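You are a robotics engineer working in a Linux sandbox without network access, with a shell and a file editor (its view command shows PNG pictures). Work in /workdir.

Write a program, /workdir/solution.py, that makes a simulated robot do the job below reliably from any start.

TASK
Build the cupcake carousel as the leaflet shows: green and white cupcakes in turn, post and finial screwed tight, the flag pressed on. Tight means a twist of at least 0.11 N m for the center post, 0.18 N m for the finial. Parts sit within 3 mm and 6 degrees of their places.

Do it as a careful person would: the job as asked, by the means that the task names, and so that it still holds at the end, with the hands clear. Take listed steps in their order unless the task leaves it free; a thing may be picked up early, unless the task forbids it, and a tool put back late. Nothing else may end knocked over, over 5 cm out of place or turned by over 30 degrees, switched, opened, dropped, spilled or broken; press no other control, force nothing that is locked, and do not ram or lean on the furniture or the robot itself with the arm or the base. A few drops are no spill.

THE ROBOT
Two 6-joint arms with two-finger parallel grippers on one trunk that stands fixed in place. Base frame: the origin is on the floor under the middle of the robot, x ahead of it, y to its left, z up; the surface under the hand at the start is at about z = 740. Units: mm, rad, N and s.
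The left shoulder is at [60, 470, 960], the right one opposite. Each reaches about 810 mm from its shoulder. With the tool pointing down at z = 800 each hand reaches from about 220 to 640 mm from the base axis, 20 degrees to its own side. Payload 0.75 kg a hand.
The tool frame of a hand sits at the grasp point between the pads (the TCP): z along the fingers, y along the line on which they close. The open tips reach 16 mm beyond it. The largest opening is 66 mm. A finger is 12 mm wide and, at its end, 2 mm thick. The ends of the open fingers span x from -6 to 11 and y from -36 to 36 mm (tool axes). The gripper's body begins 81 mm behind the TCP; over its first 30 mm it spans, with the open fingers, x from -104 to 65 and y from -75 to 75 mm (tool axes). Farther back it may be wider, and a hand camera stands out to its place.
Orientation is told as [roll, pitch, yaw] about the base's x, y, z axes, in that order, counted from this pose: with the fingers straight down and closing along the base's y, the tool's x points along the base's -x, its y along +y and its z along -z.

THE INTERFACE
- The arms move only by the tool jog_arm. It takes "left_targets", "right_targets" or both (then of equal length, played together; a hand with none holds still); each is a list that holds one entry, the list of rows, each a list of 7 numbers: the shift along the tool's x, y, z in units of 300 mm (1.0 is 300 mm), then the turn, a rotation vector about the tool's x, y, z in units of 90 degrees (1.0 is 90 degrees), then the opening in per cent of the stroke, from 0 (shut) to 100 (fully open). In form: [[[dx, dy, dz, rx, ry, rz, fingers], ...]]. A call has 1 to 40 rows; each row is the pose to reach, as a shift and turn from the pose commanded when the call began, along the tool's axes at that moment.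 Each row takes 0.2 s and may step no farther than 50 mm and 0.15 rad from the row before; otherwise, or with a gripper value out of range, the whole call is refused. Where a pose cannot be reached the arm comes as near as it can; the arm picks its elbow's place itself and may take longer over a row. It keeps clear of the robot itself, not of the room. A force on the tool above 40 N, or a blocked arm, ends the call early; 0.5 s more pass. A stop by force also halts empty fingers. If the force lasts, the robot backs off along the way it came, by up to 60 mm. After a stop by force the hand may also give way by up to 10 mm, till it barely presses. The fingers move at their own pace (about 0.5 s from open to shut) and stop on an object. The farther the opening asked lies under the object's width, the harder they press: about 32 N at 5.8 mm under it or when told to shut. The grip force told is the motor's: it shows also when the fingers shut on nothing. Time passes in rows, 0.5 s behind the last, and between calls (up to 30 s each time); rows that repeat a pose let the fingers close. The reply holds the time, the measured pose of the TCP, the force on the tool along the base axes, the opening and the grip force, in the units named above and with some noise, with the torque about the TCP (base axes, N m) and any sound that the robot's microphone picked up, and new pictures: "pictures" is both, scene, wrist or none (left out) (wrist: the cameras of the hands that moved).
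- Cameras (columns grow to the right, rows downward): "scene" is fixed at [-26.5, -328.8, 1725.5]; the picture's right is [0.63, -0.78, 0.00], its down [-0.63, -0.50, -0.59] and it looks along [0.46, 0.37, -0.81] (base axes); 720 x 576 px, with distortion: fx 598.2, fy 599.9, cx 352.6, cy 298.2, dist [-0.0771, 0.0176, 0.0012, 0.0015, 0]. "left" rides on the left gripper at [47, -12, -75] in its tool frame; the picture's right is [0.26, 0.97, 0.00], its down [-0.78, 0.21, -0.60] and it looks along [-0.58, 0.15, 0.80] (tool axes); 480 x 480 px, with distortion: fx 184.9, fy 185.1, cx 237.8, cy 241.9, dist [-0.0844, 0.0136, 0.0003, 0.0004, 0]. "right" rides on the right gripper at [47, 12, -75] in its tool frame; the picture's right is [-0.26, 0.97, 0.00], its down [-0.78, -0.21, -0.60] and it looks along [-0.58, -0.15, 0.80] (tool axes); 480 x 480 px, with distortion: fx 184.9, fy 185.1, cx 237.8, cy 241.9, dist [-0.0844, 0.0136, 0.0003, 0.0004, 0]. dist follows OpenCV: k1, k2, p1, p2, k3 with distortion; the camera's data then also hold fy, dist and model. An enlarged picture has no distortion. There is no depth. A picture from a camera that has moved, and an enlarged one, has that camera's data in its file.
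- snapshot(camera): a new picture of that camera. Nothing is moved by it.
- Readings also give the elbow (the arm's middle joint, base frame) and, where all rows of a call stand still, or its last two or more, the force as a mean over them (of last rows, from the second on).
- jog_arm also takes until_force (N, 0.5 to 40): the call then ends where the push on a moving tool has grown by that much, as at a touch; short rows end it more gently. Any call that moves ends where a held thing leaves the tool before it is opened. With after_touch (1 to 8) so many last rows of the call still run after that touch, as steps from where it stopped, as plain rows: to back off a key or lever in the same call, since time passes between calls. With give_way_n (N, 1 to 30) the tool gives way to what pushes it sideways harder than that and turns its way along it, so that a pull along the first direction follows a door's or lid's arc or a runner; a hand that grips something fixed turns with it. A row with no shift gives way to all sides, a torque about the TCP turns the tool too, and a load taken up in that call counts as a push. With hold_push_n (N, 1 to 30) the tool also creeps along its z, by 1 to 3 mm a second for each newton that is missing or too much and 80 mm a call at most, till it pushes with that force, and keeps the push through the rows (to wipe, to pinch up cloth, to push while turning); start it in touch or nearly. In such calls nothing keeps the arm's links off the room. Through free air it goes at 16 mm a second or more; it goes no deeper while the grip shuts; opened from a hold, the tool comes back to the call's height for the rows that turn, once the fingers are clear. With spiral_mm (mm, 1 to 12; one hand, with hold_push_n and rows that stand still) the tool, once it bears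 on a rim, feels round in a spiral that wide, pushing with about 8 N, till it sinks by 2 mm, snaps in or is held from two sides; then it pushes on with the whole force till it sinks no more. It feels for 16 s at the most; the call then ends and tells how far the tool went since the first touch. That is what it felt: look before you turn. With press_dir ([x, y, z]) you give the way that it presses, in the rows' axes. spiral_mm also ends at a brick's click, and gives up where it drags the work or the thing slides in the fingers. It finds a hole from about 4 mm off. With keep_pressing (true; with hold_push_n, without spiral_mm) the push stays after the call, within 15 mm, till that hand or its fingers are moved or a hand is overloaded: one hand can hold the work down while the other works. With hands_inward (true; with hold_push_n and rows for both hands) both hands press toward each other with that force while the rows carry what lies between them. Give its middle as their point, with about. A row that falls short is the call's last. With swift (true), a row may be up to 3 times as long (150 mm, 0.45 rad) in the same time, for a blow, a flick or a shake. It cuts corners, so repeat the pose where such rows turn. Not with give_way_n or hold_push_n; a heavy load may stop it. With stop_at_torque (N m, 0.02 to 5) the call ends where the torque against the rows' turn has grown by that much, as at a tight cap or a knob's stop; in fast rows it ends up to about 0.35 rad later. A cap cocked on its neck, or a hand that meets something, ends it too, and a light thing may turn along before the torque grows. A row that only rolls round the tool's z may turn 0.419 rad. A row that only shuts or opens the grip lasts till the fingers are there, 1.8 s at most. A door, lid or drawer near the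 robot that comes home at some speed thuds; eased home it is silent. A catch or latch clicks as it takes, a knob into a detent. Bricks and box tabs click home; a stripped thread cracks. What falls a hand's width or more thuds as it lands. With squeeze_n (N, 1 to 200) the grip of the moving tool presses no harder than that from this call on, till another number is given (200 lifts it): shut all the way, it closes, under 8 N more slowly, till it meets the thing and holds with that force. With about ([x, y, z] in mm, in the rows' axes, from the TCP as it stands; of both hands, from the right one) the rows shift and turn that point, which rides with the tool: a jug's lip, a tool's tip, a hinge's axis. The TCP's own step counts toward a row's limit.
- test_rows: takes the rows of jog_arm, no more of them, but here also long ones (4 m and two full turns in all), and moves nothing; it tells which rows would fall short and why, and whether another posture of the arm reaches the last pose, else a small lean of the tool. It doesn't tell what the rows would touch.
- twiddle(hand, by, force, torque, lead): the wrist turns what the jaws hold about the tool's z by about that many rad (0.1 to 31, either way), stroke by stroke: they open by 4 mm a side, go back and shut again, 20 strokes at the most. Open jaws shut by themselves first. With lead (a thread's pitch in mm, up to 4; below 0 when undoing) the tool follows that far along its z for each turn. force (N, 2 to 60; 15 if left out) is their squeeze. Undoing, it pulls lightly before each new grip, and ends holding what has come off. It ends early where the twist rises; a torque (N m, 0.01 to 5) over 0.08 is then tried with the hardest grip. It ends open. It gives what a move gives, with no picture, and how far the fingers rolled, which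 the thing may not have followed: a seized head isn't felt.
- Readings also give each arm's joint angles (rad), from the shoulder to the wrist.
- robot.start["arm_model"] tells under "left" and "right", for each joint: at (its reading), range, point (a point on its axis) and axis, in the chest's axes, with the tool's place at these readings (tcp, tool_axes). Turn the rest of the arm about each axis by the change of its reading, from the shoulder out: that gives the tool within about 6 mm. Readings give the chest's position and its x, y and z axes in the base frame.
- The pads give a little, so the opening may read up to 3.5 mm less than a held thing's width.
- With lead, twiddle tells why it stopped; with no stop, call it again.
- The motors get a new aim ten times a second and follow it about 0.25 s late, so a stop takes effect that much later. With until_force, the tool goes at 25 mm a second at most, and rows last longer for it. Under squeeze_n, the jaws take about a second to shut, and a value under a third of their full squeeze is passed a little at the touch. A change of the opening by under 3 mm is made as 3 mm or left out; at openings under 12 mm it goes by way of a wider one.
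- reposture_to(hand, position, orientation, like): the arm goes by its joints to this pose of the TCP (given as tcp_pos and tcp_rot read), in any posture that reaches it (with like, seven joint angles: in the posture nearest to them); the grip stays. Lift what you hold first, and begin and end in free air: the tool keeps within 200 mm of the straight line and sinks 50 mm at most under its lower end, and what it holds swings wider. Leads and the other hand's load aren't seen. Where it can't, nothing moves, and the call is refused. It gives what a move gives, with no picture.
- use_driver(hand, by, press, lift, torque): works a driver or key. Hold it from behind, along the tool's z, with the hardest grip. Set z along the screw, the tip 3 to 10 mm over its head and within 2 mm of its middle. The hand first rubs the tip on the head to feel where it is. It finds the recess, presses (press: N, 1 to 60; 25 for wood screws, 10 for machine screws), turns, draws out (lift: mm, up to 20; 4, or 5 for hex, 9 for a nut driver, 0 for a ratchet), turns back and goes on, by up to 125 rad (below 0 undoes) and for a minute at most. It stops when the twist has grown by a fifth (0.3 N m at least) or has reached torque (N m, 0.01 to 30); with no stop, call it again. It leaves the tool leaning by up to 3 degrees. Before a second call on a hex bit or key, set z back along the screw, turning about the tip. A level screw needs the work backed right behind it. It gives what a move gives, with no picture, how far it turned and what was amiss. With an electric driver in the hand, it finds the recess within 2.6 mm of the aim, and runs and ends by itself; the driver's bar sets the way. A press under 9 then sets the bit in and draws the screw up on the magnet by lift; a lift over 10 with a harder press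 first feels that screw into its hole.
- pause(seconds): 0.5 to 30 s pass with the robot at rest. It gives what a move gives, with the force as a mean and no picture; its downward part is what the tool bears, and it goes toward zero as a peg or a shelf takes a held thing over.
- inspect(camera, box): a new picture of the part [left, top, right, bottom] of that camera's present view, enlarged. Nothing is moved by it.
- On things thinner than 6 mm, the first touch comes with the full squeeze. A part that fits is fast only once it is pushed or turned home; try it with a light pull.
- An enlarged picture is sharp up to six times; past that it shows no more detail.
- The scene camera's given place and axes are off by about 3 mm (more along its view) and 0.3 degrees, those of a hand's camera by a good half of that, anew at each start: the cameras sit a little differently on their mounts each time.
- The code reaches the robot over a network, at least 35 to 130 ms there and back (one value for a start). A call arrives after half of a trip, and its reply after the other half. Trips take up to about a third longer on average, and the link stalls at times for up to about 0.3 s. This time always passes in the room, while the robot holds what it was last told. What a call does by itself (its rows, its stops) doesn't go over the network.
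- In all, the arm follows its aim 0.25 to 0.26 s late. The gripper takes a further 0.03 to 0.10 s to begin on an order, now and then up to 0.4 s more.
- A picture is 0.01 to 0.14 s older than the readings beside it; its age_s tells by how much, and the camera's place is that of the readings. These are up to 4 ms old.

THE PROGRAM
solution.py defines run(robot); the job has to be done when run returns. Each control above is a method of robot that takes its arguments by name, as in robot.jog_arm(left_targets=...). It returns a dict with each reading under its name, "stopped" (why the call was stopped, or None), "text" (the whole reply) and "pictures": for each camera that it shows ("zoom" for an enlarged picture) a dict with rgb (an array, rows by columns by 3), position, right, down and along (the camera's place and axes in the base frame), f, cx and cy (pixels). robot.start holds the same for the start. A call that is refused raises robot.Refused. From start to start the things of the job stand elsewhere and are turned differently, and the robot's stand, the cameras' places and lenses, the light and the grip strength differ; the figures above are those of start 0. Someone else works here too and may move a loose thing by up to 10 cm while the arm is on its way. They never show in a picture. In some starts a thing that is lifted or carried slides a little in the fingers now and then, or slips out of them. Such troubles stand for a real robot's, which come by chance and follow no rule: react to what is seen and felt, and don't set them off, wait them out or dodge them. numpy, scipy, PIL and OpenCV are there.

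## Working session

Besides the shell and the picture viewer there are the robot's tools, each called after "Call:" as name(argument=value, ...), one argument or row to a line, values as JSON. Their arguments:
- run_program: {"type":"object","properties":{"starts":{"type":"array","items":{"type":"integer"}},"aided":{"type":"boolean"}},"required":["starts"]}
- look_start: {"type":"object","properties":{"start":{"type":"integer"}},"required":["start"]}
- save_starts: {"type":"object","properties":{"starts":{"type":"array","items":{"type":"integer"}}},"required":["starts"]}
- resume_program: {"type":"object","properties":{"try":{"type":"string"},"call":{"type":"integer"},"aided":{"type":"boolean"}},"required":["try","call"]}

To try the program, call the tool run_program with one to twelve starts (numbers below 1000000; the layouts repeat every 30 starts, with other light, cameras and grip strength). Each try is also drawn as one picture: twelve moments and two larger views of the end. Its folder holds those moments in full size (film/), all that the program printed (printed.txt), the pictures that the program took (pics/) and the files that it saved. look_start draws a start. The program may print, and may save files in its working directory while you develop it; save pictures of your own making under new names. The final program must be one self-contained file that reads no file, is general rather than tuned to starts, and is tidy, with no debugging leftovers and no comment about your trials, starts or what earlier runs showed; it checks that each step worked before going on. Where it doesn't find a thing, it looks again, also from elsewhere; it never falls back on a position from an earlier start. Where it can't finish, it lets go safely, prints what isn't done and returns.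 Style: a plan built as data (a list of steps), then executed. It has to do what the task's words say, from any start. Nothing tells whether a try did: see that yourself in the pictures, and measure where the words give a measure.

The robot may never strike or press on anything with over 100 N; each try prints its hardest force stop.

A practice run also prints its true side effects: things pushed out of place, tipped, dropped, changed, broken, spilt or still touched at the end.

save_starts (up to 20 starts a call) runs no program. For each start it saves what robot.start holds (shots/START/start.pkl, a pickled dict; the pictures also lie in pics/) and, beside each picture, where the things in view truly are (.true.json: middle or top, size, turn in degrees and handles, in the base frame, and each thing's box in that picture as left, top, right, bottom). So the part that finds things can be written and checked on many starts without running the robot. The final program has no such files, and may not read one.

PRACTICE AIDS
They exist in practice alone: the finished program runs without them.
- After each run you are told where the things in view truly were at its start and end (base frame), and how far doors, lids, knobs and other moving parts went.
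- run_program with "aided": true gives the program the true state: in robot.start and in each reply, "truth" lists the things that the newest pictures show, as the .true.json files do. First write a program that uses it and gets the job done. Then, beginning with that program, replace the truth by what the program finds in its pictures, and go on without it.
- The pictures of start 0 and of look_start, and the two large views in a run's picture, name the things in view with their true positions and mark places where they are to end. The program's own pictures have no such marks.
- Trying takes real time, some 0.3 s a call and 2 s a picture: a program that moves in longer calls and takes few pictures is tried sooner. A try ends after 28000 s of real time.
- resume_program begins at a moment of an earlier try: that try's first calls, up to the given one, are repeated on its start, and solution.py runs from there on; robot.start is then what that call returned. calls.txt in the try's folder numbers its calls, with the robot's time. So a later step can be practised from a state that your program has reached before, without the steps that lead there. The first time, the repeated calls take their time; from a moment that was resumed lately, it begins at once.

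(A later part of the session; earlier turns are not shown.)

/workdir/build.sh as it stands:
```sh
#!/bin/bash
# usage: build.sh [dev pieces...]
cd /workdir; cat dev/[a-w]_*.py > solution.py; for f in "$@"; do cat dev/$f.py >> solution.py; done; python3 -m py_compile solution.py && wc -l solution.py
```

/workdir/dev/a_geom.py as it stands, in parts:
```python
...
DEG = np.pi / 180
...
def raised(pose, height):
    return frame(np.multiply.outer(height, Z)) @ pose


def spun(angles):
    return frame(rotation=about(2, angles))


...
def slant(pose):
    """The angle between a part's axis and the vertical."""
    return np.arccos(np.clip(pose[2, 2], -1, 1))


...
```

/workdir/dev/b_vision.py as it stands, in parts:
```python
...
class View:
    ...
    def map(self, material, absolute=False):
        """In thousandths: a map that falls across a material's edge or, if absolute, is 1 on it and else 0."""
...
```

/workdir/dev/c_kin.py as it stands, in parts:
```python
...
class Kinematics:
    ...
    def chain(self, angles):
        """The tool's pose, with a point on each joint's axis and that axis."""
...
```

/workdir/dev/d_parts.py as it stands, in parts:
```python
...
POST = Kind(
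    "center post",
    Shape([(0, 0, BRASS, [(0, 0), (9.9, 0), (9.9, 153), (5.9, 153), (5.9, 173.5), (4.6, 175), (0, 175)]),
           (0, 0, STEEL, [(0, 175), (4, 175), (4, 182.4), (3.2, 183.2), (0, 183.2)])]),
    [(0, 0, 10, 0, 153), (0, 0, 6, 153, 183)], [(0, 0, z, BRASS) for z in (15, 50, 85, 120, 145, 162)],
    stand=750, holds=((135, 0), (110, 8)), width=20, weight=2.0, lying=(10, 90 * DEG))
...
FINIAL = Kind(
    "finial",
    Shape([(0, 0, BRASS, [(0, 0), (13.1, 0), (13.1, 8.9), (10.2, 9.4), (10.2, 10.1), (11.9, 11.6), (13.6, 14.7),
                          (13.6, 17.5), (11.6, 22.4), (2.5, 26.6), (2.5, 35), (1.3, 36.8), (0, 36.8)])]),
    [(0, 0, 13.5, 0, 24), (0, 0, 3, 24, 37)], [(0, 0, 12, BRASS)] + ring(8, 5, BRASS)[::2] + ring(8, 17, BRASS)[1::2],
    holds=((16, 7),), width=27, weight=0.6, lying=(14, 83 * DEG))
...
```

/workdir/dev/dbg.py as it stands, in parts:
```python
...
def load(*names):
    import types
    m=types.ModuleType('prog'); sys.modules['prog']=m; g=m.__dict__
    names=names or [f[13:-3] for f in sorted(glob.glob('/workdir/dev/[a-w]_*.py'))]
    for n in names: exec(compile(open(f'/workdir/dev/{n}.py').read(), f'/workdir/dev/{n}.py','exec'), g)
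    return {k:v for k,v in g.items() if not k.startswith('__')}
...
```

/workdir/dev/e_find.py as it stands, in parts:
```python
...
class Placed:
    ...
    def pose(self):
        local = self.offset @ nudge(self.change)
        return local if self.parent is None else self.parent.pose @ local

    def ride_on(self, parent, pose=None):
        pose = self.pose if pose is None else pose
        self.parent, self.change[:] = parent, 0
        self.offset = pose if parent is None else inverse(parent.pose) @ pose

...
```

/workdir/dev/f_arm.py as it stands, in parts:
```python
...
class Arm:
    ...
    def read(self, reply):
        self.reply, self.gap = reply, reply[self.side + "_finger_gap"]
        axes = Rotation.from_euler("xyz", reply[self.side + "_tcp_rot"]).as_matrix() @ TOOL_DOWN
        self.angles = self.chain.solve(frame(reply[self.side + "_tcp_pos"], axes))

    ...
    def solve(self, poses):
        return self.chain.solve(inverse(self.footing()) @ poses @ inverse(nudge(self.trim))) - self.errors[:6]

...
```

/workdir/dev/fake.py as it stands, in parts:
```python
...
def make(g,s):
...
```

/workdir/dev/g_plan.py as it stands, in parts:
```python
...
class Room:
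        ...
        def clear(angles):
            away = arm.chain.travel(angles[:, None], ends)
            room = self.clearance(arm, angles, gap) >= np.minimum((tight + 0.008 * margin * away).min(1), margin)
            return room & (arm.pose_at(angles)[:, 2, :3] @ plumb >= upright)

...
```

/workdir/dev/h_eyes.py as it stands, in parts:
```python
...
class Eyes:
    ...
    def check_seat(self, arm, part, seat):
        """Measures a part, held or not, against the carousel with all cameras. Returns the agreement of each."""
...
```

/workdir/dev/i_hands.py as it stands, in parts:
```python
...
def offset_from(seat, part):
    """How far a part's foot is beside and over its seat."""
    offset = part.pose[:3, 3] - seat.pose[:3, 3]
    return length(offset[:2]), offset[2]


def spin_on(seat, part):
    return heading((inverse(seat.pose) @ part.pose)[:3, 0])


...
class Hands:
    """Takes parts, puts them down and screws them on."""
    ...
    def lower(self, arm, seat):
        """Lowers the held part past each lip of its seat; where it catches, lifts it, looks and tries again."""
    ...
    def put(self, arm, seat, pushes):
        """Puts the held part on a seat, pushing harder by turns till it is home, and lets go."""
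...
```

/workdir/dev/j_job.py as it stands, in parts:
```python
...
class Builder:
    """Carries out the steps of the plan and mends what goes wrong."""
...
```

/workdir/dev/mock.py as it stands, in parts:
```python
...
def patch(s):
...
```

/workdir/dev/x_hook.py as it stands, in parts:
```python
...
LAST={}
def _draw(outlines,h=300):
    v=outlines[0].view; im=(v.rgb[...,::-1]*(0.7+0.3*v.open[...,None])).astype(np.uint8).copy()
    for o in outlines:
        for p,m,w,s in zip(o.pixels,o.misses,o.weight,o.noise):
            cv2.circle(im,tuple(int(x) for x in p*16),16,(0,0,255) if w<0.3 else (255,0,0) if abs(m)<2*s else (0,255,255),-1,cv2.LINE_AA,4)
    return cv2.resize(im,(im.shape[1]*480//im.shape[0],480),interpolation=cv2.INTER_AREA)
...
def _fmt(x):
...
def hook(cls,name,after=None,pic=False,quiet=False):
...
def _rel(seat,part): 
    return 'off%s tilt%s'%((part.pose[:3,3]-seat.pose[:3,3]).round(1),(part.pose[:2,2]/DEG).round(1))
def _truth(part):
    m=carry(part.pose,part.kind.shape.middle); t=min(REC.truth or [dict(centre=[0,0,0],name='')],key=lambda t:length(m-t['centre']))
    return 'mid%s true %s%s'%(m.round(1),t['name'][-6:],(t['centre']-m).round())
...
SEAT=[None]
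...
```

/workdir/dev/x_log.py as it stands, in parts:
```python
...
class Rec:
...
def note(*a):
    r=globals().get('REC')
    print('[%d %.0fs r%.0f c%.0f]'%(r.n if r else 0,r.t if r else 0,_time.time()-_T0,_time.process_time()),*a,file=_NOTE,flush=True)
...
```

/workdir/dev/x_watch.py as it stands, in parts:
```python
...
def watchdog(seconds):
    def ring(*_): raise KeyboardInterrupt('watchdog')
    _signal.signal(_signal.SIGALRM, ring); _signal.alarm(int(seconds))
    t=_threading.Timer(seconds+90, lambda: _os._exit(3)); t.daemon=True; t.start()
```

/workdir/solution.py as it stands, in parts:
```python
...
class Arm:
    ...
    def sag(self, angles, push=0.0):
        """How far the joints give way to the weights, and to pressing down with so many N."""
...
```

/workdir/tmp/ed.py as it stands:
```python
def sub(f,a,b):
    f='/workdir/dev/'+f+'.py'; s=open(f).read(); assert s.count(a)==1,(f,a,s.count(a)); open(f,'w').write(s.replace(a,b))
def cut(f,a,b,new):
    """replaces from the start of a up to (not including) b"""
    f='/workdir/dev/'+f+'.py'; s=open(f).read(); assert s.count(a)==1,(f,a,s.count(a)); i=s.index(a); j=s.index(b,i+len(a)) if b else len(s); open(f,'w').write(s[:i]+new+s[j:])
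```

```bash
cd /workdir && for f in x_hook x_log x_watch x6 mock fake dbg mont; do echo "#### $f"; cat dev/$f.py; done; cat tmp/n.sh tmp/ed.py
```

```text
#### x_hook

# ---- dev only: hooks
LAST={}
def _draw(outlines,h=300):
    v=outlines[0].view; im=(v.rgb[...,::-1]*(0.7+0.3*v.open[...,None])).astype(np.uint8).copy()
    for o in outlines:
        for p,m,w,s in zip(o.pixels,o.misses,o.weight,o.noise):
            cv2.circle(im,tuple(int(x) for x in p*16),16,(0,0,255) if w<0.3 else (255,0,0) if abs(m)<2*s else (0,255,255),-1,cv2.LINE_AA,4)
    return cv2.resize(im,(im.shape[1]*480//im.shape[0],480),interpolation=cv2.INTER_AREA)
_fit=fit
def fit(views,parts,*a,**k):
    O=_fit(views,parts,*a,**k)
    if len(views)<=3:
        sc=agreement(O[:,0])
        if sc>=LAST.get('best',-1) or len(parts)>1: LAST.update(best=sc,O=O)
    return O
def _fmt(x):
    if isinstance(x,Arm): return x.side
    if isinstance(x,Part): return x.kind.name
    if isinstance(x,Kind): return x.name
    if isinstance(x,Seat): return 'seat%s'%(x.pose[:3,3].round())
    if isinstance(x,np.ndarray) and x.shape==(4,4): return 'T%s lean%.0f'%(x[:3,3].round(1),np.arccos(-x[2,2])/DEG*np.sign(-x[2,0]))
    if isinstance(x,tuple): return '('+' '.join(_fmt(y) for y in x)+')'
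    if isinstance(x,(float,np.floating)): return '%.2f'%x
    if isinstance(x,list): return '[%d]'%len(x)
    return str(x)
def hook(cls,name,after=None,pic=False,quiet=False):
    f=getattr(cls,name)
    def g(self,*a,**k):
        if pic: LAST.clear()
        try: r=f(self,*a,**k)
        except Trouble as e: note(name,*[_fmt(x) for x in a],'RAISES',e); raise
        if not quiet: note(name,*[_fmt(x) for x in a],'->',_fmt(r),after(self,*a) if after else '')
        if pic and 'O' in LAST: cv2.imwrite('v%04d_%s.jpg'%(REC.n,name[6:]),np.hstack([_draw(o) for o in LAST['O']]),[cv2.IMWRITE_JPEG_QUALITY,85]); LAST.clear()
        return r
    setattr(cls,name,g)
def _rel(seat,part): 
    return 'off%s tilt%s'%((part.pose[:3,3]-seat.pose[:3,3]).round(1),(part.pose[:2,2]/DEG).round(1))
def _truth(part):
    m=carry(part.pose,part.kind.shape.middle); t=min(REC.truth or [dict(centre=[0,0,0],name='')],key=lambda t:length(m-t['centre']))
    return 'mid%s true %s%s'%(m.round(1),t['name'][-6:],(t['centre']-m).round())
def _grip(arm):
    c=change_of(inverse(arm.pose)@arm.grip.pose); return 'grip%s%s gap%.1f'%(c[:3].round(1),(c[3:]/DEG).round(1),arm.gap)
SEAT=[None]
hook(Eyes,'check_part',lambda s,a,p:_truth(p),True)
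hook(Eyes,'check_grip',lambda s,a:_grip(a),True)
hook(Eyes,'check_seat',lambda s,a,p,st:_rel(st,p)+' '+_grip(a)+' trim%s base%s '%((a.trim*[1,1,1,57,57,57]).round(1),s.base.pose[:2,3].round(1))+_truth(p),True)
hook(Eyes,'take_stock',lambda s,v:[(p.kind.name[:3],*p.pose[:2,3].round().astype(int).tolist()) for p in s.room.parts])
hook(Eyes,'calibrate',lambda s:s.base.pose[:3,3]); hook(Room,'choose'); hook(Room,'placing'); hook(Room,'go',quiet=True)
hook(Hands,'shut_on',lambda s,a,p,q:'gap %.1f force %.1f'%(a.gap,a.reply[a.side+'_finger_force'])); hook(Hands,'press',lambda s,a,f:_rel(SEAT[0],a.load))
hook(Hands,'let_go'); hook(Arm,'send',quiet=True); hook(Arm,'home_in')
_line=Arm.line_to
def line_to(self,*poses,**k):
    r=_line(self,*poses,**k)
    if self.load and SEAT[0] and length(self.load.pose[:2,3]-SEAT[0].pose[:2,3])<15:
        note('  line err',(self.pose[:3,3]-poses[-1][:3,3]).round(1),_rel(SEAT[0],self.load),'F',self.reply[self.side+'_wrist_force'],[l for l in self.reply['text'].split('\n') if 'sound' in l or 'hear' in l] or '')
    return r
Arm.line_to=line_to
_hover=Hands.hover
def hover(self,arm,seat): SEAT[0]=seat; return _hover(self,arm,seat)
Hands.hover=hover
#### x_log

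# ---- dev only: logging
import pickle as _pickle, time as _time, traceback as _tb, json as _json, glob as _glob
np.set_printoptions(precision=2, suppress=True, linewidth=220)
_T0=_time.time(); _NOTE=open('note.txt','a') if __name__!='prog' else None
class Rec:
    def __init__(s, robot, log=True):
        s.robot=robot; s.start=robot.start; s.Refused=robot.Refused; s.n=0; s.t=0; s.f=open('log.pkl','wb'); s.truth=None
        s.put('start',{},robot.start); globals()['REC']=s
    def put(s,name,kw,rep):
        r=dict(rep)
        if r.get('pictures'): r['pictures']={c:{k:v for k,v in p.items() if k!='rgb'} for c,p in r['pictures'].items()}
        if r.get('truth'): s.truth=r['truth']
        s.t=r.get('time_s',s.t)
        _pickle.dump(dict(n=s.n,name=name,kw=kw,rep=r,aims=[(a.aim,a.push) for a in globals().get('ARMS',[])]),s.f); s.f.flush()
    def __getattr__(s,name):
        def call(**kw):
            s.n+=1
            try: rep=getattr(s.robot,name)(**kw)
            except s.Refused as e:
                note('REFUSED',name,e); s.put(name,kw,dict(refused=str(e))); raise
            s.put(name,kw,rep); return rep
        return call
def note(*a):
    r=globals().get('REC')
    print('[%d %.0fs r%.0f c%.0f]'%(r.n if r else 0,r.t if r else 0,_time.time()-_T0,_time.process_time()),*a,file=_NOTE,flush=True)
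def which_start(robot):
    for s in range(30):
        try: j=_json.load(open(f'/workdir/shots/{s}/pics/000_scene.json'))
        except Exception: continue
        if np.allclose(j['position'],robot.start['pictures']['scene']['position'],atol=.2): return s
#### x_watch
import os as _os, signal as _signal, threading as _threading
def watchdog(seconds):
    def ring(*_): raise KeyboardInterrupt('watchdog')
    _signal.signal(_signal.SIGALRM, ring); _signal.alarm(int(seconds))
    t=_threading.Timer(seconds+90, lambda: _os._exit(3)); t.daemon=True; t.start()
#### x6

STOCK={CANOPY:1,DRUM:1,POST:1,POLE:6,GREEN_CUPCAKE:3,WHITE_CUPCAKE:3,FLAG:1,FINIAL:1}
def run(robot):
    watchdog(1500)
    st=which_start(robot); robot=Rec(robot); global ARMS
    arms=ARMS=[Arm(robot,s) for s in ('left','right')]; room=Room(arms); eyes=Eyes(robot,room,STOCK); hands=Hands(room,eyes)
    def bring(kind,seat,end=0.,push=3.):
        for attempt in range(4):
            try:
                arm=next((a for a in arms if a.load),None); stop=seat
                if arm is None:
                    arm,part,grip,stop=room.choose(kind,seat,[s for s in sockets if s is not seat]); hands.take(arm,part,grip)
                hands.hover(arm,stop); hands.lower(arm,stop,end if stop is seat else 0.); hands.press(arm,push)
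                if stop is seat: return arm
                hands.let_go(arm,stop)
            except Lost as e: note('LOST',e); eyes.survey()
            except Trouble as e: note('TROUBLE',e)
        raise Trouble('gave up')
    def finish(arm,seat):
        part=arm.load; hands.let_go(arm,seat); eyes.check_seat(arm,part,seat); part.done=True; return part
    def screw(arm,seat,squeezes):
        part=arm.load; eyes.check_seat(arm,part,seat); hands.let_go(arm,seat); eyes.check_seat(arm,part,seat)
        arm,grips=hands.best_stroke(part); note('stroke',arm.side,len(grips),_fmt(grips[0]))
        eyes.post_watcher(arm,arm.solve(part.pose@grips[::4]),seat.pose[:3,3]); hands.approach(arm,part,grips[0]); z=part.pose[2,3]-seat.pose[2,3]; spin=heading((inverse(seat.pose)@part.pose)[:3,0])
        for k,sq in enumerate(squeezes):
            tools=raised(seat.pose@spun(spin),z)@grips
            arm.home_in(tools[0],within=1.2); arm.set_fingers(0,sq); p0=arm.pose; q=arm.solve(tools); o=[]
            for seg in np.array_split(q[1:],2):
                arm.follow(seg,3.); o.append('dp%s Mz%.2f lag%s'%((arm.pose[:3,3]-arm.pose_at(seg[-1])[:3,3]).round(1),arm.reply[arm.side+'_ft_torque'][2],(1000*arm.lag()).round()))
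            note('turn',k,sq,'gap',arm.gap,arm.reply[arm.side+'_finger_force'],'dz %.1f'%(arm.pose[2,3]-p0[2,3]),*o,[l for l in arm.reply['text'].split('\n') if ':' not in l[:40] or 'sound' in l])
            arm.follow([arm.angles]); arm.set_fingers(part.kind.width+14); arm.follow(arm.paced(q[::-1],190))
            eyes.check_seat(arm,part,seat); z=part.pose[2,3]-seat.pose[2,3]; note('   base yaw %.2f'%(heading(eyes.base.pose[:3,0])/DEG))
        arm.line_to(arm.pose@BACK_OFF); part.done=True; return part
    try:
        for arm in arms: arm.settle_aim()
        eyes.survey(eyes.calibrate()); base=eyes.base
        sockets=[Seat(frame(SOCKETS[i]+3*Z),base,(15.,)) for i in (0,1,5,2,4,3)]
        if st in (0,13,3,11):
            seat=Seat(frame(),base,(10.,)); post=screw(bring(POST,seat,3.),seat,{0:[10]*14,13:[10]*8+[16,16,24,24,200,200]}.get(st,[10]*8))
        if st in (0,13):
            seat=Seat(frame(),base,(183.,153.)); finish(bring(DRUM,seat),seat)
        if st in (3,11):
            seat=Seat(frame(175*Z),post,(8.,)); fin=screw(bring(FINIAL,seat,2.),seat,[10]*8)
            seat=Seat(frame(27*Z),fin,(10.,)); finish(bring(FLAG,seat,0.,12.),seat)
        if st in (1,18):
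            for i in (0,5,1,4,2,3):
                seat=Seat(frame(RINGS[i]),base,(8.,)); finish(bring((GREEN_CUPCAKE,WHITE_CUPCAKE)[i%2],seat,0.,.1),seat)
        if st in (2,5):
            for seat in sockets: finish(bring(POLE,seat),seat)
            seat=Seat(frame(107*Z),base,(16.,),60*DEG); finish(bring(CANOPY,seat),seat)
    except BaseException: note(_tb.format_exc()); print('crash')
    note('end')
#### mock
# runs the planner and the motion code on a known layout, with looking switched off
import sys,os,json,glob,pickle,time; sys.path[:0]=['/workdir','/workdir/dev']
import numpy as np
os.makedirs('/workdir/tmp/w%d'%os.getpid(),exist_ok=True); os.chdir('/workdir/tmp/w%d'%os.getpid())
import solution as S, fake
g=S.__dict__; globals().update({k:v for k,v in g.items() if not k.startswith('__')})
def layout(s):
    decks=pickle.load(open('/workdir/tmp/decks.pkl','rb')); T={}
    for k,p in ((0,(450,153)),(11,(444,100)),(19,(495,0)),(10,(495,160))): decks[k]=frame([*p,756],about(2,30*DEG))
    for c in('scene','left','right'):
        for t in json.load(open(f'/workdir/shots/{s}/pics/000_{c}.true.json'))['things']: T[t['name'],tuple(t['centre'])]=t
    K={'center post':POST,'mirror drum':DRUM,'twisted pole':POLE,'striped canopy':CANOPY,'finial':FINIAL,'mini cupcake':GREEN_CUPCAKE}; parts=[]; n=0
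    for t in T.values():
        k=K.get(t['name'])
        if k is None: continue
        if k is GREEN_CUPCAKE: n+=1; k=(GREEN_CUPCAKE,WHITE_CUPCAKE)[n%2]
        P=frame([*t['centre'][:2],k.stand],about(2,t['yaw']*DEG))
        if k is FINIAL: P=frame([*t['centre'][:2],t['centre'][2]-754],about(2,t['yaw']*DEG))@resting_poses(k,True)[9]
        parts.append(Part(k,P))
        if k is POST: parts.append(Part(FLAG,P@frame([140,0,0],about(2,np.pi/2))))
    return decks[s],parts
def patch(s):
    deck,parts=layout(s); E=S.Eyes
    def calibrate(e):
        for a in e.arms: e.room.go(a,a.parking)
        b=e.base=Part(BASE,deck); far=heading(deck[:3,3]-e.arms[0].chain.shoulder)-heading(deck[:3,0]); b.ride_on(None,deck@spun(far-wrap(far,BASE.period))); b.done=True
        e.room.parts=[b]+parts; e.note_fixtures(); return []
    E.calibrate=calibrate; E.survey=lambda e,v=():None; E.check_part=lambda e,a,p:.9; E.check_grip=lambda e,a:.9; E.check_seat=lambda e,a,p,st:(.9,.9)
    if not hasattr(S.Hands,'_so'):
        S.Hands._so=S.Hands.shut_on
        def shut(h,arm,part,sq): R.width[arm.side]=part.kind.width-1.5; return S.Hands._so(h,arm,part,sq)
        S.Hands.shut_on=shut
for s in map(int,sys.argv[1:]):
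    patch(s); R=fake.make(g,s); t0=time.time(); S.note('START',s); S.run(R); print(s,'cpu %.0f sim %.0f calls %d'%(time.time()-t0,R.r['time_s'],R.calls),os.getcwd(),flush=True)
#### fake
# a kinematic stand-in for the robot, to catch slips of the pen before a real run
import pickle, numpy as np
def make(g,s):
    start=pickle.load(open(f'/workdir/shots/{s}/start.pkl','rb'))
    class Fake:
        class Refused(Exception): pass
        def __init__(f):
            f.start=start; f.r={k:v for k,v in start.items() if k not in('pictures','arm_model')}; f.r['stopped']=None; f.r['text']=''
            f.T={h:g['frame'](start[h+'_tcp_pos'],g['Rotation'].from_euler('xyz',start[h+'_tcp_rot']).as_matrix()@g['TOOL_DOWN']) for h in('left','right')}
            f.m={h:g['inverse'](f.T[h])@g['told_pose'](start['pictures'][h]) for h in f.T}; f.arm={}; f.P=dict(f.T); f.calls=0; f.pics=0; f.width={}
        def upd(f,h):
            if h not in f.arm: f.arm[h]=g['Arm'](f,h)
            a=f.arm[h]; q=a.chain.solve(f.T[h]); q2=q+a.sag(q+a.sag(q)); 
            old=a.chain.solve(f.P[h]); q2=np.clip(old,q2-g['FRICTION'],q2+g['FRICTION']); P=f.P[h]=a.chain.pose(q2)
            f.r[h+'_tcp_pos']=P[:3,3].tolist(); f.r[h+'_tcp_rot']=g['Rotation'].from_matrix(P[:3,:3]@g['TOOL_DOWN']).as_euler('xyz').tolist(); f.calls+=1
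            return dict(f.r)
        def reposture_to(f,hand,position,orientation,like=None):
            f.T[hand]=g['frame'](position,g['Rotation'].from_euler('xyz',orientation).as_matrix()@g['TOOL_DOWN']); return f.upd(hand)
        def jog_arm(f,pictures=None,**kw):
            for h in f.T:
                if h+'_targets' in kw:
                    rows=np.array(kw[h+'_targets'][0]); assert len(rows)<=40 and np.isfinite(rows).all()
                    f.T[h]=f.T[h]@g['nudge'](rows[-1,:6]*np.repeat([300,np.pi/2],3)); f.r[h+'_finger_gap']=rows[-1,6]*.66 or f.width[h]; f.r['time_s']+=.2*len(rows)+.6; r=f.upd(h)
            return r
        def pause(f,seconds): f.r['time_s']+=seconds; return dict(f.r)
        def pic(f,c):
            p=dict(start['pictures'][c]); f.pics+=1
            if c in f.T: T=f.P[c]@f.m[c]; p.update(position=T[:3,3],right=T[:3,0],down=T[:3,1],along=T[:3,2])
            return p
        def snapshot(f,camera): return dict(pictures={camera:f.pic(camera)})
        def inspect(f,camera,box): return dict(pictures={'zoom':f.pic(camera)})
    return Fake()
#### dbg
import sys, pickle, glob, json, time
import numpy as np, cv2
np.set_printoptions(precision=2, suppress=True, linewidth=200)
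sys.path.insert(0,'/workdir/dev')
from mont import mont
def load(*names):
    import types
    m=types.ModuleType('prog'); sys.modules['prog']=m; g=m.__dict__
    names=names or [f[13:-3] for f in sorted(glob.glob('/workdir/dev/[a-w]_*.py'))]
    for n in names: exec(compile(open(f'/workdir/dev/{n}.py').read(), f'/workdir/dev/{n}.py','exec'), g)
    return {k:v for k,v in g.items() if not k.startswith('__')}
def draw(outlines, scale=1, crop=None):
    v=outlines[0].view
    im=np.clip(v.rgb[...,::-1]*(0.75+0.35*v.open[...,None]),0,255).astype(np.uint8).copy()
    if scale!=1: im=cv2.resize(im,None,fx=scale,fy=scale,interpolation=cv2.INTER_CUBIC)
    for o in outlines:
        for p,n,m,w,s in zip(o.pixels,o.normals,o.misses,o.weight,o.noise):
            q=((p+.5)*scale-.5); cv2.circle(im,tuple(int(x) for x in q*16),12,(0,0,255) if w<0.3 else (255,0,0) if abs(m)<2*s else (0,255,255),-1,cv2.LINE_AA,4)
    if crop is not None and len(outlines[0].pixels):
        P=outlines[0].pixels; a=np.maximum(P.min(0)-crop,0).astype(int)*scale; b=(P.max(0)+crop).astype(int)*scale
        im=im[a[1]:b[1],a[0]:b[0]]
    return im
def readlog(d, pics=False):
    L=[]; f=open(d+'/log.pkl','rb'); files=sorted(glob.glob(d+'/pics/*.png'))[3:]
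    while True:
        try: e=pickle.load(f)
        except EOFError: break
        if pics:
            for c,p in (e['rep'].get('pictures') or {}).items(): p['file']=f"{d}/pics/000_{c}.png" if e['name']=='start' else (files.pop(0) if files else None)
        L.append(e)
    return L
def rgb(p): return dict(p,rgb=cv2.imread(p['file'])[...,::-1].copy())
class Still:
    def __init__(s,L): s.start=dict(L[0]['rep'],pictures={c:rgb(p) for c,p in L[0]['rep']['pictures'].items()})
#### mont
import sys, cv2, numpy as np
def mont(files, cols=None, out='tmp/a.jpg', h=None, width=1900):
    ims=[cv2.imread(f) if isinstance(f,str) else f for f in files]
    if h: ims=[cv2.resize(i,(max(int(i.shape[1]*h/i.shape[0]),1),h),interpolation=cv2.INTER_AREA) for i in ims]
    rows=[[]]
    for i in ims:
        if rows[-1] and (len(rows[-1])==cols if cols else sum(j.shape[1] for j in rows[-1])+i.shape[1]>width): rows.append([])
        rows[-1].append(i)
    W=max(sum(j.shape[1] for j in r) for r in rows); H=[max(j.shape[0] for j in r) for r in rows]
    M=np.zeros((sum(H),W,3),np.uint8); y=0
    for r,hh in zip(rows,H):
        x=0
        for i in r: M[y:y+i.shape[0],x:x+i.shape[1]]=i; x+=i.shape[1]
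        y+=hh
    s=min(1,2000/max(M.shape[:2]))
    if s<1: M=cv2.resize(M,None,fx=s,fy=s,interpolation=cv2.INTER_AREA)
    cv2.imwrite(out,M,[cv2.IMWRITE_JPEG_QUALITY,92])
if __name__=='__main__':
    mont(sys.argv[3:], int(sys.argv[1]) or None, h=int(sys.argv[2]) or None)
#!/bin/bash
# usage n.sh dir [from] [to]
sed -e 's/ r[0-9]* c[0-9]*\]/]/' -e 's/\["left joints.*//' -e 's/\["right joints.*//' -e 's/center post/post/g' -e 's/seat\[[^]]*\]//g' -e 's/  */ /g' $1/note.txt | grep -v "base yaw" | sed -n "${2:-1},${3:-9999}p" | cut -c1-${W:-260}
def sub(f,a,b):
    f='/workdir/dev/'+f+'.py'; s=open(f).read(); assert s.count(a)==1,(f,a,s.count(a)); open(f,'w').write(s.replace(a,b))
def cut(f,a,b,new):
    """replaces from the start of a up to (not including) b"""
    f='/workdir/dev/'+f+'.py'; s=open(f).read(); assert s.count(a)==1,(f,a,s.count(a)); i=s.index(a); j=s.index(b,i+len(a)) if b else len(s); open(f,'w').write(s[:i]+new+s[j:])
```

```bash
cd /workdir && python3 - <<'EOF'
import sys; sys.path.insert(0,'tmp')
from ed import *
cut('x_hook','def hook(cls,name','def _rel(','''def hook(cls,name,after=None,pic=False,quiet=False,before=False):
    f=getattr(cls,name); static=isinstance(cls.__dict__[name],staticmethod)
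    def g(self,*a,**k):
        if pic: LAST.clear()
        if before: note('>>',name,*[_fmt(x) for x in a])
        try: r=f(*a,**k) if static else f(self,*a,**k)
        except Trouble as e: note(name,*[_fmt(x) for x in a],'RAISES',e); raise
        if not quiet: note(name,*[_fmt(x) for x in a],'->',_fmt(r),after(self,*a) if after else '')
        if pic and 'O' in LAST: cv2.imwrite('v%04d_%s.jpg'%(REC.n,name[6:]),np.hstack([_draw(o) for o in LAST['O']]),[cv2.IMWRITE_JPEG_QUALITY,85]); LAST.clear()
        return r
    setattr(cls,name,g)
''')
sub('x_hook',"    if isinstance(x,Kind): return x.name\n","    if isinstance(x,Kind): return x.name\n    if isinstance(x,Step): return x.kind.name+str(PLAN.index(x))\n")
sub('x_hook',"    if isinstance(x,list): return '[%d]'%len(x)\n","    if isinstance(x,list): return '[%d]'%len(x) if not x or not isinstance(x[0],float) else str(np.round(x,2))\n    if isinstance(x,np.ndarray) and x.ndim==3: return '%dx'%len(x)+_fmt(x[0])\n")
sub('x_hook',"lambda s,a,p:_truth(p),True)","lambda s,a,p,u=0:_truth(p)+' slant%.0f'%(slant(p.pose)/DEG),True)")
sub('x_hook',"hook(Hands,'let_go'); hook(Arm,'send',quiet=True); hook(Arm,'home_in')",
"hook(Arm,'send',quiet=True); hook(Arm,'home_in'); hook(Hands,'put',quiet=True); hook(Hands,'best_stroke'); hook(Hands,'draw_rack',before=True); hook(Eyes,'look_closely')\nhook(Hands,'stroke',lambda s,a,*r:'tcp z %.1f'%a.pose[2,3]); hook(Builder,'attempt',before=True,quiet=True); hook(Builder,'mend',before=True,quiet=True); hook(Eyes,'survey',before=True)")
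sub('x_hook',"[l for l in self.reply['text'].split('\\n') if 'sound' in l or 'hear' in l] or '')",")")
sub('x_log',"            s.put(name,kw,rep); return rep","            s.put(name,kw,rep)\n            odd=[l for l in rep.get('text','').split('\\n') if any(w in l.lower() for w in('sound','hear','click','thud','crack','slid','stopp'))]\n            if odd or rep.get('stopped'): note('TEXT',rep.get('stopped'),[l[:200] for l in odd])\n            return rep")
open('dev/x7.py','w').write('''
_run=run
_print=print
def print(*a): note('PRINT',*a)
_binit=Builder.__init__
def _init(s,robot): _binit(s,robot); globals()['ARMS']=s.room.arms; globals()['B']=s
Builder.__init__=_init
def run(robot):
    watchdog(WATCH); robot=Rec(robot)
    try: _run(robot)
    except BaseException: note(_tb.format_exc()); _print('crash')
    _print('steps done',len(B.built),'t',robot.t); note('end')
WATCH=3600
''')
s=open('dev/mock.py').read()
s=s.replace("    for c in('scene'","    decks[s][2,3]=760\n    for c in('scene'")
s=s[:s.index("    E.calibrate=calibrate")]+'''    def check_seat(e,a,p,st):
        if p is not a.load and p.kind in (POST,FINIAL) and getattr(p,'strokes',0):
            p.ride_on(p.parent,raised(st.pose@spun(spin_on(st,p)),max(5-0.5*p.strokes,0.)))
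        return .9,.9
    E.calibrate=calibrate; E.survey=lambda e,v=():None; E.check_part=lambda e,a,p,u=False:.9; E.check_grip=lambda e,a:.9; E.check_seat=check_seat
    if not hasattr(S.Hands,'_so'):
        S.Hands._so=S.Hands.shut_on; S.Hands._st=S.Hands.stroke; S.Hands._pr=S.Hands.press
        def shut(h,arm,part,sq): R.width[arm.side]=part.kind.width-1.5; return S.Hands._so(h,arm,part,sq)
        def stroke(h,arm,part,*a): part.strokes=getattr(part,'strokes',0)+1; S.Hands._st(h,arm,part,*a); return [0.,0.3*(part.strokes>11)]
        def press(h,arm,f):
            S.Hands._pr(h,arm,f)
            if f>5: arm.load.ride_on(arm.load.parent,raised(arm.load.pose,-offset_from(S.SEAT[0],arm.load)[1]))
        S.Hands.shut_on=shut; S.Hands.stroke=stroke; S.Hands.press=press
for s in map(int,sys.argv[1:]):
    patch(s); R=fake.make(g,s); t0=time.time(); S.note('START',s); S.run(R); print(s,'cpu %.0f sim %.0f calls %d'%(time.time()-t0,R.r['time_s'],R.calls),os.getcwd(),flush=True)
'''
open('dev/mock.py','w').write(s)
EOF
rm -rf tmp/w[0-9]*; ./build.sh x_watch x_log x_hook x7 && timeout 500 python3 dev/mock.py 0; grep -c . tmp/w*/note.txt; grep -E "PRINT|Trace|Error|RAISES" tmp/w*/note.txt | cut -c1-200 | head -20; tail -20 tmp/w*/note.txt | cut -c1-200
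```

```text
1931 solution.py
tmp/w/note.txt:76
tmp/w4150/note.txt:0Traceback (most recent call last):
  File "/workdir/dev/mock.py", line 43, in <module>
    patch(s); R=fake.make(g,s); t0=time.time(); S.note('START',s); S.run(R); print(s,'cpu %.0f sim %.0f calls %d'%(time.time()-t0,R.r['time_s'],R.calls),os.getcwd(),flush=True)
                                                ~~~~~~^^^^^^^^^^^
  File "/workdir/solution.py", line 1848, in note
    print('[%d %.0fs r%.0f c%.0f]'%(r.n if r else 0,r.t if r else 0,_time.time()-_T0,_time.process_time()),*a,file=_NOTE,flush=True)
    ~~~~~^^^^^^^^^^^^^^^^^^^^^^^^^^^^^^^^^^^^^^^^^^^^^^^^^^^^^^^^^^^^^^^^^^^^^^^^^^^^^^^^^^^^^^^^^^^^^^^^^^^^^^^^^^^^^^^^^^^^^^^^^^^
TypeError: print() got an unexpected keyword argument 'file'
tail: option used in invalid context -- 2
```

```bash
cd /workdir && sed -i 's/^def print(\*a): note(.PRINT.,\*a)/def print(*a,**k): _print(*a,**k) if k else note("PRINT",*a)/' dev/x7.py && rm -rf tmp/w tmp/w[0-9]*; ./build.sh x_watch x_log x_hook x7 && timeout 500 python3 dev/mock.py 0; grep -c . tmp/w*/note.txt; grep -E "PRINT|Trace|Error|RAISES" tmp/w*/note.txt | cut -c1-200 | head -20; tail -n 20 tmp/w*/note.txt | cut -c1-200
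```

```text
1931 solution.py
steps done 0 t 260.40000000000015
0 cpu 8 sim 260 calls 161 /workdir/tmp/w4184
140
[12 22s r1 c1] attempt center post0 RAISES the hand does not get to the center post
[12 22s r1 c1] PRINT Trying again: the hand does not get to the center post.
[30 52s r2 c3] put left seat[450. 153. 760.] (3.00) RAISES the center post does not go into its place
[30 52s r2 c3] attempt center post0 RAISES the center post does not go into its place
[30 52s r2 c3] PRINT Trying again: the center post does not go into its place.
[46 74s r3 c4] attempt center post0 RAISES the hand does not get to the center post
[46 74s r3 c4] PRINT Trying again: the hand does not get to the center post.
[64 100s r4 c5] put left seat[450. 153. 760.] (3.00) RAISES the center post does not go into its place
[64 100s r4 c5] attempt center post0 RAISES the center post does not go into its place
[64 100s r4 c5] PRINT Trying again: the center post does not go into its place.
[90 143s r5 c6] put left seat[450. 153. 760.] (3.00) RAISES the center post does not go into its place
[90 143s r5 c6] attempt center post0 RAISES the center post does not go into its place
[90 143s r5 c6] PRINT Trying again: the center post does not go into its place.
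[99 153s r6 c6] put left seat[450. 153. 760.] (3.00) RAISES the center post does not go into its place
[99 153s r6 c6] attempt center post0 RAISES the center post does not go into its place
[99 153s r6 c6] PRINT Trying again: the center post does not go into its place.
[126 202s r7 c7] put left seat[450. 153. 760.] (3.00) RAISES the center post does not go into its place
[126 202s r7 c7] attempt center post0 RAISES the center post does not go into its place
[126 202s r7 c7] PRINT Trying again: the center post does not go into its place.
[135 212s r7 c7] put left seat[450. 153. 760.] (3.00) RAISES the center post does not go into its place
[135 212s r7 c7] placing left seat[580.  20. 740.] -> (0.80 T[577.   22.4 862.8] lean30) 
[135 212s r7 c7] placing left seat[400. -40. 740.] -> (0.80 T[397.  -37.6 862.8] lean30) 
[135 212s r7 c7] placing left seat[400. -40. 740.] -> (0.80 T[397.  -37.6 862.8] lean30) 
[137 216s r7 c7]   line err [-0.2  0.  -3.2] off[-0.1  0.4  4.8] tilt[-0.1 -0.2] F [0.9, 0.1, -0.7]
[140 218s r7 c7] home_in T[397.  -37.6 870.8] lean30 [ 58.54  -0.   108.04] -> 12.24 
[141 220s r7 c7]   line err [-1.1  1.5 -8.7] off[-1.7  2.9 -8.7] tilt[ 0.3 -0.7] F [0.9, 0.1, -0.7]
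[143 223s r7 c7] >> attempt center post0
[143 223s r7 c8] choose [1] seat[450. 153. 760.] [6] -> (left center post T[  0.   0. 135.] lean-15 seat[450. 153. 760.]) 
[149 236s r8 c8] home_in T[400. -40. 875.] lean-15 -> 8.91 
[151 238s r8 c8] attempt center post0 RAISES the hand does not get to the center post
[151 238s r8 c8] PRINT Trying again: the hand does not get to the center post.
[151 238s r8 c8] >> mend center post0 [9]
[151 238s r8 c8] >> attempt center post0
[151 238s r8 c9] choose [1] seat[450. 153. 760.] [6] -> (left center post T[  0.   0. 135.] lean22 seat[450. 153. 760.]) 
[157 248s r8 c9] home_in T[400. -40. 875.] lean22 -> 6.04 
[159 250s r8 c9] attempt center post0 RAISES the hand does not get to the center post
[159 250s r8 c9] PRINT Trying again: the hand does not get to the center post.
[159 250s r8 c9] PRINT Giving up: the hand does not get to the center post.
[161 260s r8 c9] PRINT Not done: center post, drum, green cupcake, white cupcake, white cupcake, green cupcake, green cupcake, white cupcake, pole, pole, pole, pole, pole, pole, canopy, finial, flag.
[161 260s r8 c9] end
```

```bash
cd /workdir && python3 - <<'EOF'
import sys; sys.path.insert(0,'tmp')
from ed import *
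sub('fake',"a=f.arm[h]; q=a.chain.solve(f.T[h]); q2=q+a.sag(q+a.sag(q)); ","a=g['ARMS'][h=='right']; q=a.chain.solve(f.T[h]); sg=a.sag(q+a.sag(q,a.push),a.push); q2=q+sg; fr=g['FRICTION']+.4*abs(sg)")
sub('fake',"q2-g['FRICTION'],q2+g['FRICTION']","q2-fr,q2+fr")
sub('fake',"            if h not in f.arm: f.arm[h]=g['Arm'](f,h)\n","")
EOF
cat > tmp/mk.sh <<'EOF'
#!/bin/bash
cd /workdir; rm -rf tmp/w[0-9]*; ./build.sh x_watch x_log x_hook x7 >/dev/null
printf '%s\n' "$@" | xargs -P2 -I{} sh -c 'timeout 270 python3 dev/mock.py {} > tmp/mk{}.txt 2>&1; d=$(tail -n1 tmp/mk{}.txt | sed "s/.* //"); cp $d/note.txt tmp/mknote{}.txt'
for s in "$@"; do tail -n1 tmp/mk$s.txt | cut -c1-40; grep -E "PRINT|Trace|Error|draw_rack" tmp/mknote$s.txt | grep -v "is built" | cut -c1-150 | head -${H:-6}; done
EOF
chmod +x tmp/mk.sh; tmp/mk.sh 0 1
```

```text
0 cpu 27 sim 1193 calls 524 /workdir/tmp
[233 544s r14 c14] PRINT Trying again: the pole does not go into its place.
[261 578s r14 c15] PRINT Trying again: the pole does not go into its place.
1 cpu 37 sim 1033 calls 497 /workdir/tmp
[211 465s r14 c14] PRINT Trying again: no hand can bring a white cupcake to its place.
[211 465s r14 c14] >> draw_rack white cupcake
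[219 481s r14 c15] draw_rack white cupcake -> True 
```

```bash
cd /workdir && grep -n -B22 "does not go into" tmp/mknote0.txt | cut -c1-170 | head -40; tmp/mk.sh 2 3 4 5 6 7 8 9 10 11 12 13 14 15 16 17 18 19
```

```text
128-[213 521s r14 c14]   line err [-0.3  0.2 -2.2] off[ 0.1 -0.6 15.4] tilt[-0.1  0.1] F [0.9, 0.1, -0.7]
129-[214 522s r14 c14]   line err [-0.3 -0.3  0. ] off[-0.6 -0.1 20. ] tilt[0. 0.] F [0.9, 0.1, -0.7]
130-[214 522s r14 c14] home_in T[535.7 103.9 884.9] lean12 [ 20.34  -0.   100.88] -> 0.51 
131-[215 523s r14 c14]   line err [ 0.2 -0.6  3.6] off[ 0.4 -0.8 12.6] tilt[-0.3  0.2] F [0.9, 0.1, -0.7]
132-[216 524s r14 c14]   line err [-0.3  0.2 -2.2] off[-0.2 -0.4 15.4] tilt[-0.1  0.1] F [0.9, 0.1, -0.7]
133-[217 525s r14 c14]   line err [0.2 0.  1.4] off[ 0.4 -0.9 21.4] tilt[-0.1  0.1] F [0.9, 0.1, -0.7]
134-[218 526s r14 c14] home_in T[536.  103.  884.9] lean12 [ 20.34  -0.   100.88] -> 0.08 
135-[219 528s r14 c14]   line err [ 0.6 -0.2  3.8] off[ 1.2 -1.3 12.8] tilt[-0.3  0.3] F [0.9, 0.1, -0.7]
136-[220 529s r14 c14]   line err [-0.3  0.2 -2.2] off[ 0.6 -0.9 15.6] tilt[-0.1  0.1] F [0.9, 0.1, -0.7]
137-[221 530s r14 c14]   line err [-0.8 -1.   0. ] off[-0.2 -0.2 20. ] tilt[0. 0.] F [0.9, 0.1, -0.7]
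138-[222 531s r14 c14] home_in T[536.6 104.5 884.9] lean12 [ 20.34  -0.   100.88] -> 0.17 
139-[223 532s r14 c14]   line err [ 0.4 -0.3  3.7] off[ 1.6  0.1 12.7] tilt[-0.3  0.2] F [0.9, 0.1, -0.7]
140-[224 534s r14 c14]   line err [-0.3  0.2 -2.2] off[ 1.   0.5 15.4] tilt[-0.1  0.1] F [0.9, 0.1, -0.7]
141-[225 535s r14 c14]   line err [-0.6  0.2 -0.8] off[-2.2  0.1 19.2] tilt[ 0.1 -0.1] F [0.9, 0.1, -0.7]
142-[226 535s r14 c14] home_in T[534.6 103.5 884.9] lean12 [ 20.34  -0.   100.88] -> 0.19 
143-[227 537s r14 c14]   line err [ 0.4 -0.4  3.5] off[-0.5 -1.  12.6] tilt[-0.3  0.2] F [0.9, 0.1, -0.7]
144-[228 538s r14 c14]   line err [-0.3  0.2 -2.3] off[-1.1 -0.6 15.3] tilt[-0.1  0.1] F [0.9, 0.1, -0.7]
145-[229 539s r14 c14]   line err [-0.8 -1.1 -0. ] off[ 0.6 -2.  20. ] tilt[0. 0.] F [0.9, 0.1, -0.7]
146-[230 540s r14 c14] home_in T[537.4 102.8 884.9] lean12 [ 20.34  -0.   100.88] -> 0.10 
147-[231 542s r14 c14]   line err [ 0.5 -0.3  4. ] off[ 2.5 -1.7 13. ] tilt[-0.3  0.2] F [0.9, 0.1, -0.7]
148-[232 543s r14 c14]   line err [-0.3  0.2 -2.1] off[ 1.9 -1.3 15.8] tilt[-0.1  0.1] F [0.9, 0.1, -0.7]
149-[233 544s r14 c14]   line err [-0.1 -0.  -0.3] off[ 1.8 -1.3 25.7] tilt[-0.1  0.1] F [0.9, 0.1, -0.7]
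150:[233 544s r14 c14] put left seat[537. 103. 762.] (3.00) RAISES the pole does not go into its place
151:[233 544s r14 c14] attempt pole8 RAISES the pole does not go into its place
152:[233 544s r14 c14] PRINT Trying again: the pole does not go into its place.
--
163-[240 553s r14 c15]   line err [-0.3  0.2 -2.2] off[ 0.5 -0.4 16. ] tilt[-0.2  0.1] F [0.9, 0.1, -0.7]
164-[241 554s r14 c15]   line err [-0.2  0.1 -1.7] off[-0.7  0.6 18.3] tilt[ 0.1 -0.1] F [0.9, 0.1, -0.7]
165-[242 555s r14 c15] home_in T[535.6 103.9 884.9] lean12 [ 20.34  -0.   100.88] -> 0.06 
166-[243 557s r14 c15]   line err [ 0.4 -0.3  3.5] off[ 0.7 -0.5 12.5] tilt[-0.3  0.2] F [0.9, 0.1, -0.7]
167-[244 558s r14 c15]   line err [-0.3  0.2 -2.3] off[ 0.1 -0.  15.3] tilt[-0.1  0.1] F [0.9, 0.1, -0.7]
168-[245 559s r14 c15]   line err [0.4 0.3 1.2] off[ 0.7 -0.5 21.2] tilt[-0.1  0.1] F [0.9, 0.1, -0.7]
169-[246 560s r14 c15] home_in T[535.9 102.9 884.9] lean12 [ 20.34  -0.   100.88] -> 0.52 
170-[247 561s r14 c15]   line err [0.8 0.1 3.8] off[ 1.4 -1.  12.8] tilt[-0.3  0.2] F [0.9, 0.1, -0.7]
171-[248 563s r14 c15]   line err [-0.3  0.2 -2.2] off[ 0.8 -0.6 15.5] tilt[-0.1  0.1] F [0.9, 0.1, -0.7]
172-[249 564s r14 c15]   line err [-0.7 -0.8  0. ] off[-0.  0. 20.] tilt[ 0. -0.] F [0.9, 0.1, -0.7]
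173-[250 564s r14 c15] home_in T[536.5 104.5 884.9] lean12 [ 20.34  -0.   100.88] -> 0.09 
174-[251 566s r14 c15]   line err [ 0.5 -0.3  3.6] off[ 1.6  0.2 12.6] tilt[-0.3  0.2] F [0.9, 0.1, -0.7]
175-[252 567s r14 c15]   line err [-0.3  0.2 -2.3] off[ 1.1  0.6 15.4] tilt[-0.1  0.1] F [0.9, 0.1, -0.7]
176-[253 568s r14 c15]   line err [-0.6  0.3 -0.9] off[-2.3  0.2 19.1] tilt[ 0.1 -0.1] F [0.9, 0.1, -0.7]
2 cpu 32 sim 1115 calls 496 /workdir/tmp
[34 60s r1 c1] PRINT Trying again: the center post does not go into its place.
[224 528s r15 c15] PRINT Trying again: no hand can bring a green cupcake to its place.
[224 528s r15 c15] >> draw_rack green cupcake
[232 543s r15 c15] draw_rack green cupcake -> True 
3 cpu 30 sim 1097 calls 499 /workdir/tmp
[227 535s r12 c12] PRINT Trying again: the pole does not go into its place.
[255 568s r12 c12] PRINT Trying again: the pole does not go into its place.
4 cpu 30 sim 1094 calls 515 /workdir/tmp
[395 829s r27 c27] PRINT Trying again: the finial does not go into its place.
5 cpu 52 sim 1474 calls 665 /workdir/tmp
[111 302s r4 c5] PRINT Trying again: the drum does not go into its place.
[121 325s r5 c5] PRINT Trying again: the drum does not go into its place.
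[218 574s r18 c18] PRINT Trying again: no hand can bring a white cupcake to its place.
[218 574s r18 c18] >> draw_rack white cupcake
[226 591s r18 c18] draw_rack white cupcake -> True 
[282 697s r23 c23] PRINT Trying again: the pole does not go into its place.
6 cpu 31 sim 1078 calls 552 /workdir/tmp
[380 755s r27 c27] PRINT Trying again: the finial does not go into its place.
[405 786s r27 c27] PRINT Trying again: the finial does not go into its place.
7 cpu 43 sim 1047 calls 523 /workdir/tmp
[244 585s r16 c16] PRINT Trying again: the pole does not go into its place.
[271 618s r16 c16] PRINT Trying again: the pole does not go into its place.
[311 677s r18 c18] PRINT Trying again: the pole does not go into its place.
[339 711s r18 c18] PRINT Trying again: the pole does not go into its place.
[454 915s r26 c26] PRINT Trying again: the canopy does not go into its place.
[479 949s r26 c26] PRINT Trying again: the canopy does not go into its place.
8 cpu 29 sim 1012 calls 477 /workdir/tmp
9 cpu 60 sim 1048 calls 450 /workdir/tmp
[111 301s r4 c4] PRINT Trying again: the drum does not go into its place.
[448 1036s r30 c30] PRINT Trying again: the right arm has no free way.
[448 1036s r33 c33] PRINT Trying again: the right arm has no free way.
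[448 1036s r36 c36] PRINT Trying again: the right arm has no free way.
[448 1036s r39 c39] PRINT Trying again: the right arm has no free way.
[448 1036s r43 c43] PRINT Trying again: the right arm has no free way.
10 cpu 30 sim 1260 calls 660 /workdir/tm
[332 740s r24 c24] PRINT Trying again: the canopy does not go into its place.
[366 784s r24 c24] PRINT Trying again: the canopy does not go into its place.
[407 860s r25 c25] PRINT Trying again: the canopy does not go into its place.
[437 898s r25 c25] PRINT Trying again: the canopy does not go into its place.
[480 981s r27 c27] PRINT Trying again: the canopy does not go into its place.
[514 1026s r27 c27] PRINT Trying again: the canopy does not go into its place.
11 cpu 29 sim 1412 calls 675 /workdir/tm
[354 792s r22 c22] PRINT Trying again: the canopy does not go into its place.
[382 827s r22 c22] PRINT Trying again: the canopy does not go into its place.
[421 891s r24 c24] PRINT Trying again: the canopy does not go into its place.
[448 925s r24 c24] PRINT Trying again: the canopy does not go into its place.
[485 981s r25 c25] PRINT Trying again: the canopy does not go into its place.
[512 1015s r25 c25] PRINT Trying again: the canopy does not go into its place.
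12 cpu 29 sim 952 calls 453 /workdir/tmp
13 cpu 31 sim 1160 calls 561 /workdir/tm
[265 588s r18 c18] PRINT Trying again: the pole does not go into its place.
[293 622s r18 c18] PRINT Trying again: the pole does not go into its place.
[329 679s r20 c20] PRINT Trying again: the pole does not go into its place.
[357 712s r20 c20] PRINT Trying again: the pole does not go into its place.
14 cpu 49 sim 882 calls 377 /workdir/tmp
[205 467s r15 c15] PRINT Trying again: no hand can bring a white cupcake to its place.
[205 467s r15 c15] >> draw_rack white cupcake
[213 487s r15 c16] draw_rack white cupcake -> True 
[366 811s r33 c33] PRINT Trying again: the left arm has no free way.
[368 825s r34 c34] PRINT Trying again: the left arm has no free way.
[368 825s r36 c36] PRINT Trying again: the left arm has no free way.
15 cpu 31 sim 986 calls 448 /workdir/tmp
16 cpu 64 sim 1120 calls 582 /workdir/tm
[329 756s r27 c27] PRINT Trying again: the canopy does not go into its place.
[360 796s r27 c27] PRINT Trying again: the canopy does not go into its place.
[401 862s r29 c29] PRINT Trying again: the canopy does not go into its place.
[431 898s r29 c29] PRINT Trying again: the canopy does not go into its place.
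[472 964s r30 c30] PRINT Trying again: the canopy does not go into its place.
[502 1000s r30 c30] PRINT Trying again: the canopy does not go into its place.
17 cpu 32 sim 1206 calls 548 /workdir/tm
[348 764s r22 c22] PRINT Trying again: the canopy does not go into its place.
[375 798s r22 c23] PRINT Trying again: the canopy does not go into its place.
18 cpu 30 sim 1025 calls 493 /workdir/tm
19 cpu 45 sim 759 calls 360 /workdir/tmp
[212 457s r15 c15] PRINT Trying again: no hand can bring a white cupcake to its place.
[212 457s r15 c15] >> draw_rack white cupcake
[220 473s r15 c15] draw_rack white cupcake -> True 
[349 746s r33 c33] PRINT Trying again: no hand can bring a finial to its place.
[350 747s r34 c35] PRINT Trying again: no hand can bring a finial to its place.
[351 748s r36 c36] PRINT Trying again: no hand can bring a finial to its place.
```

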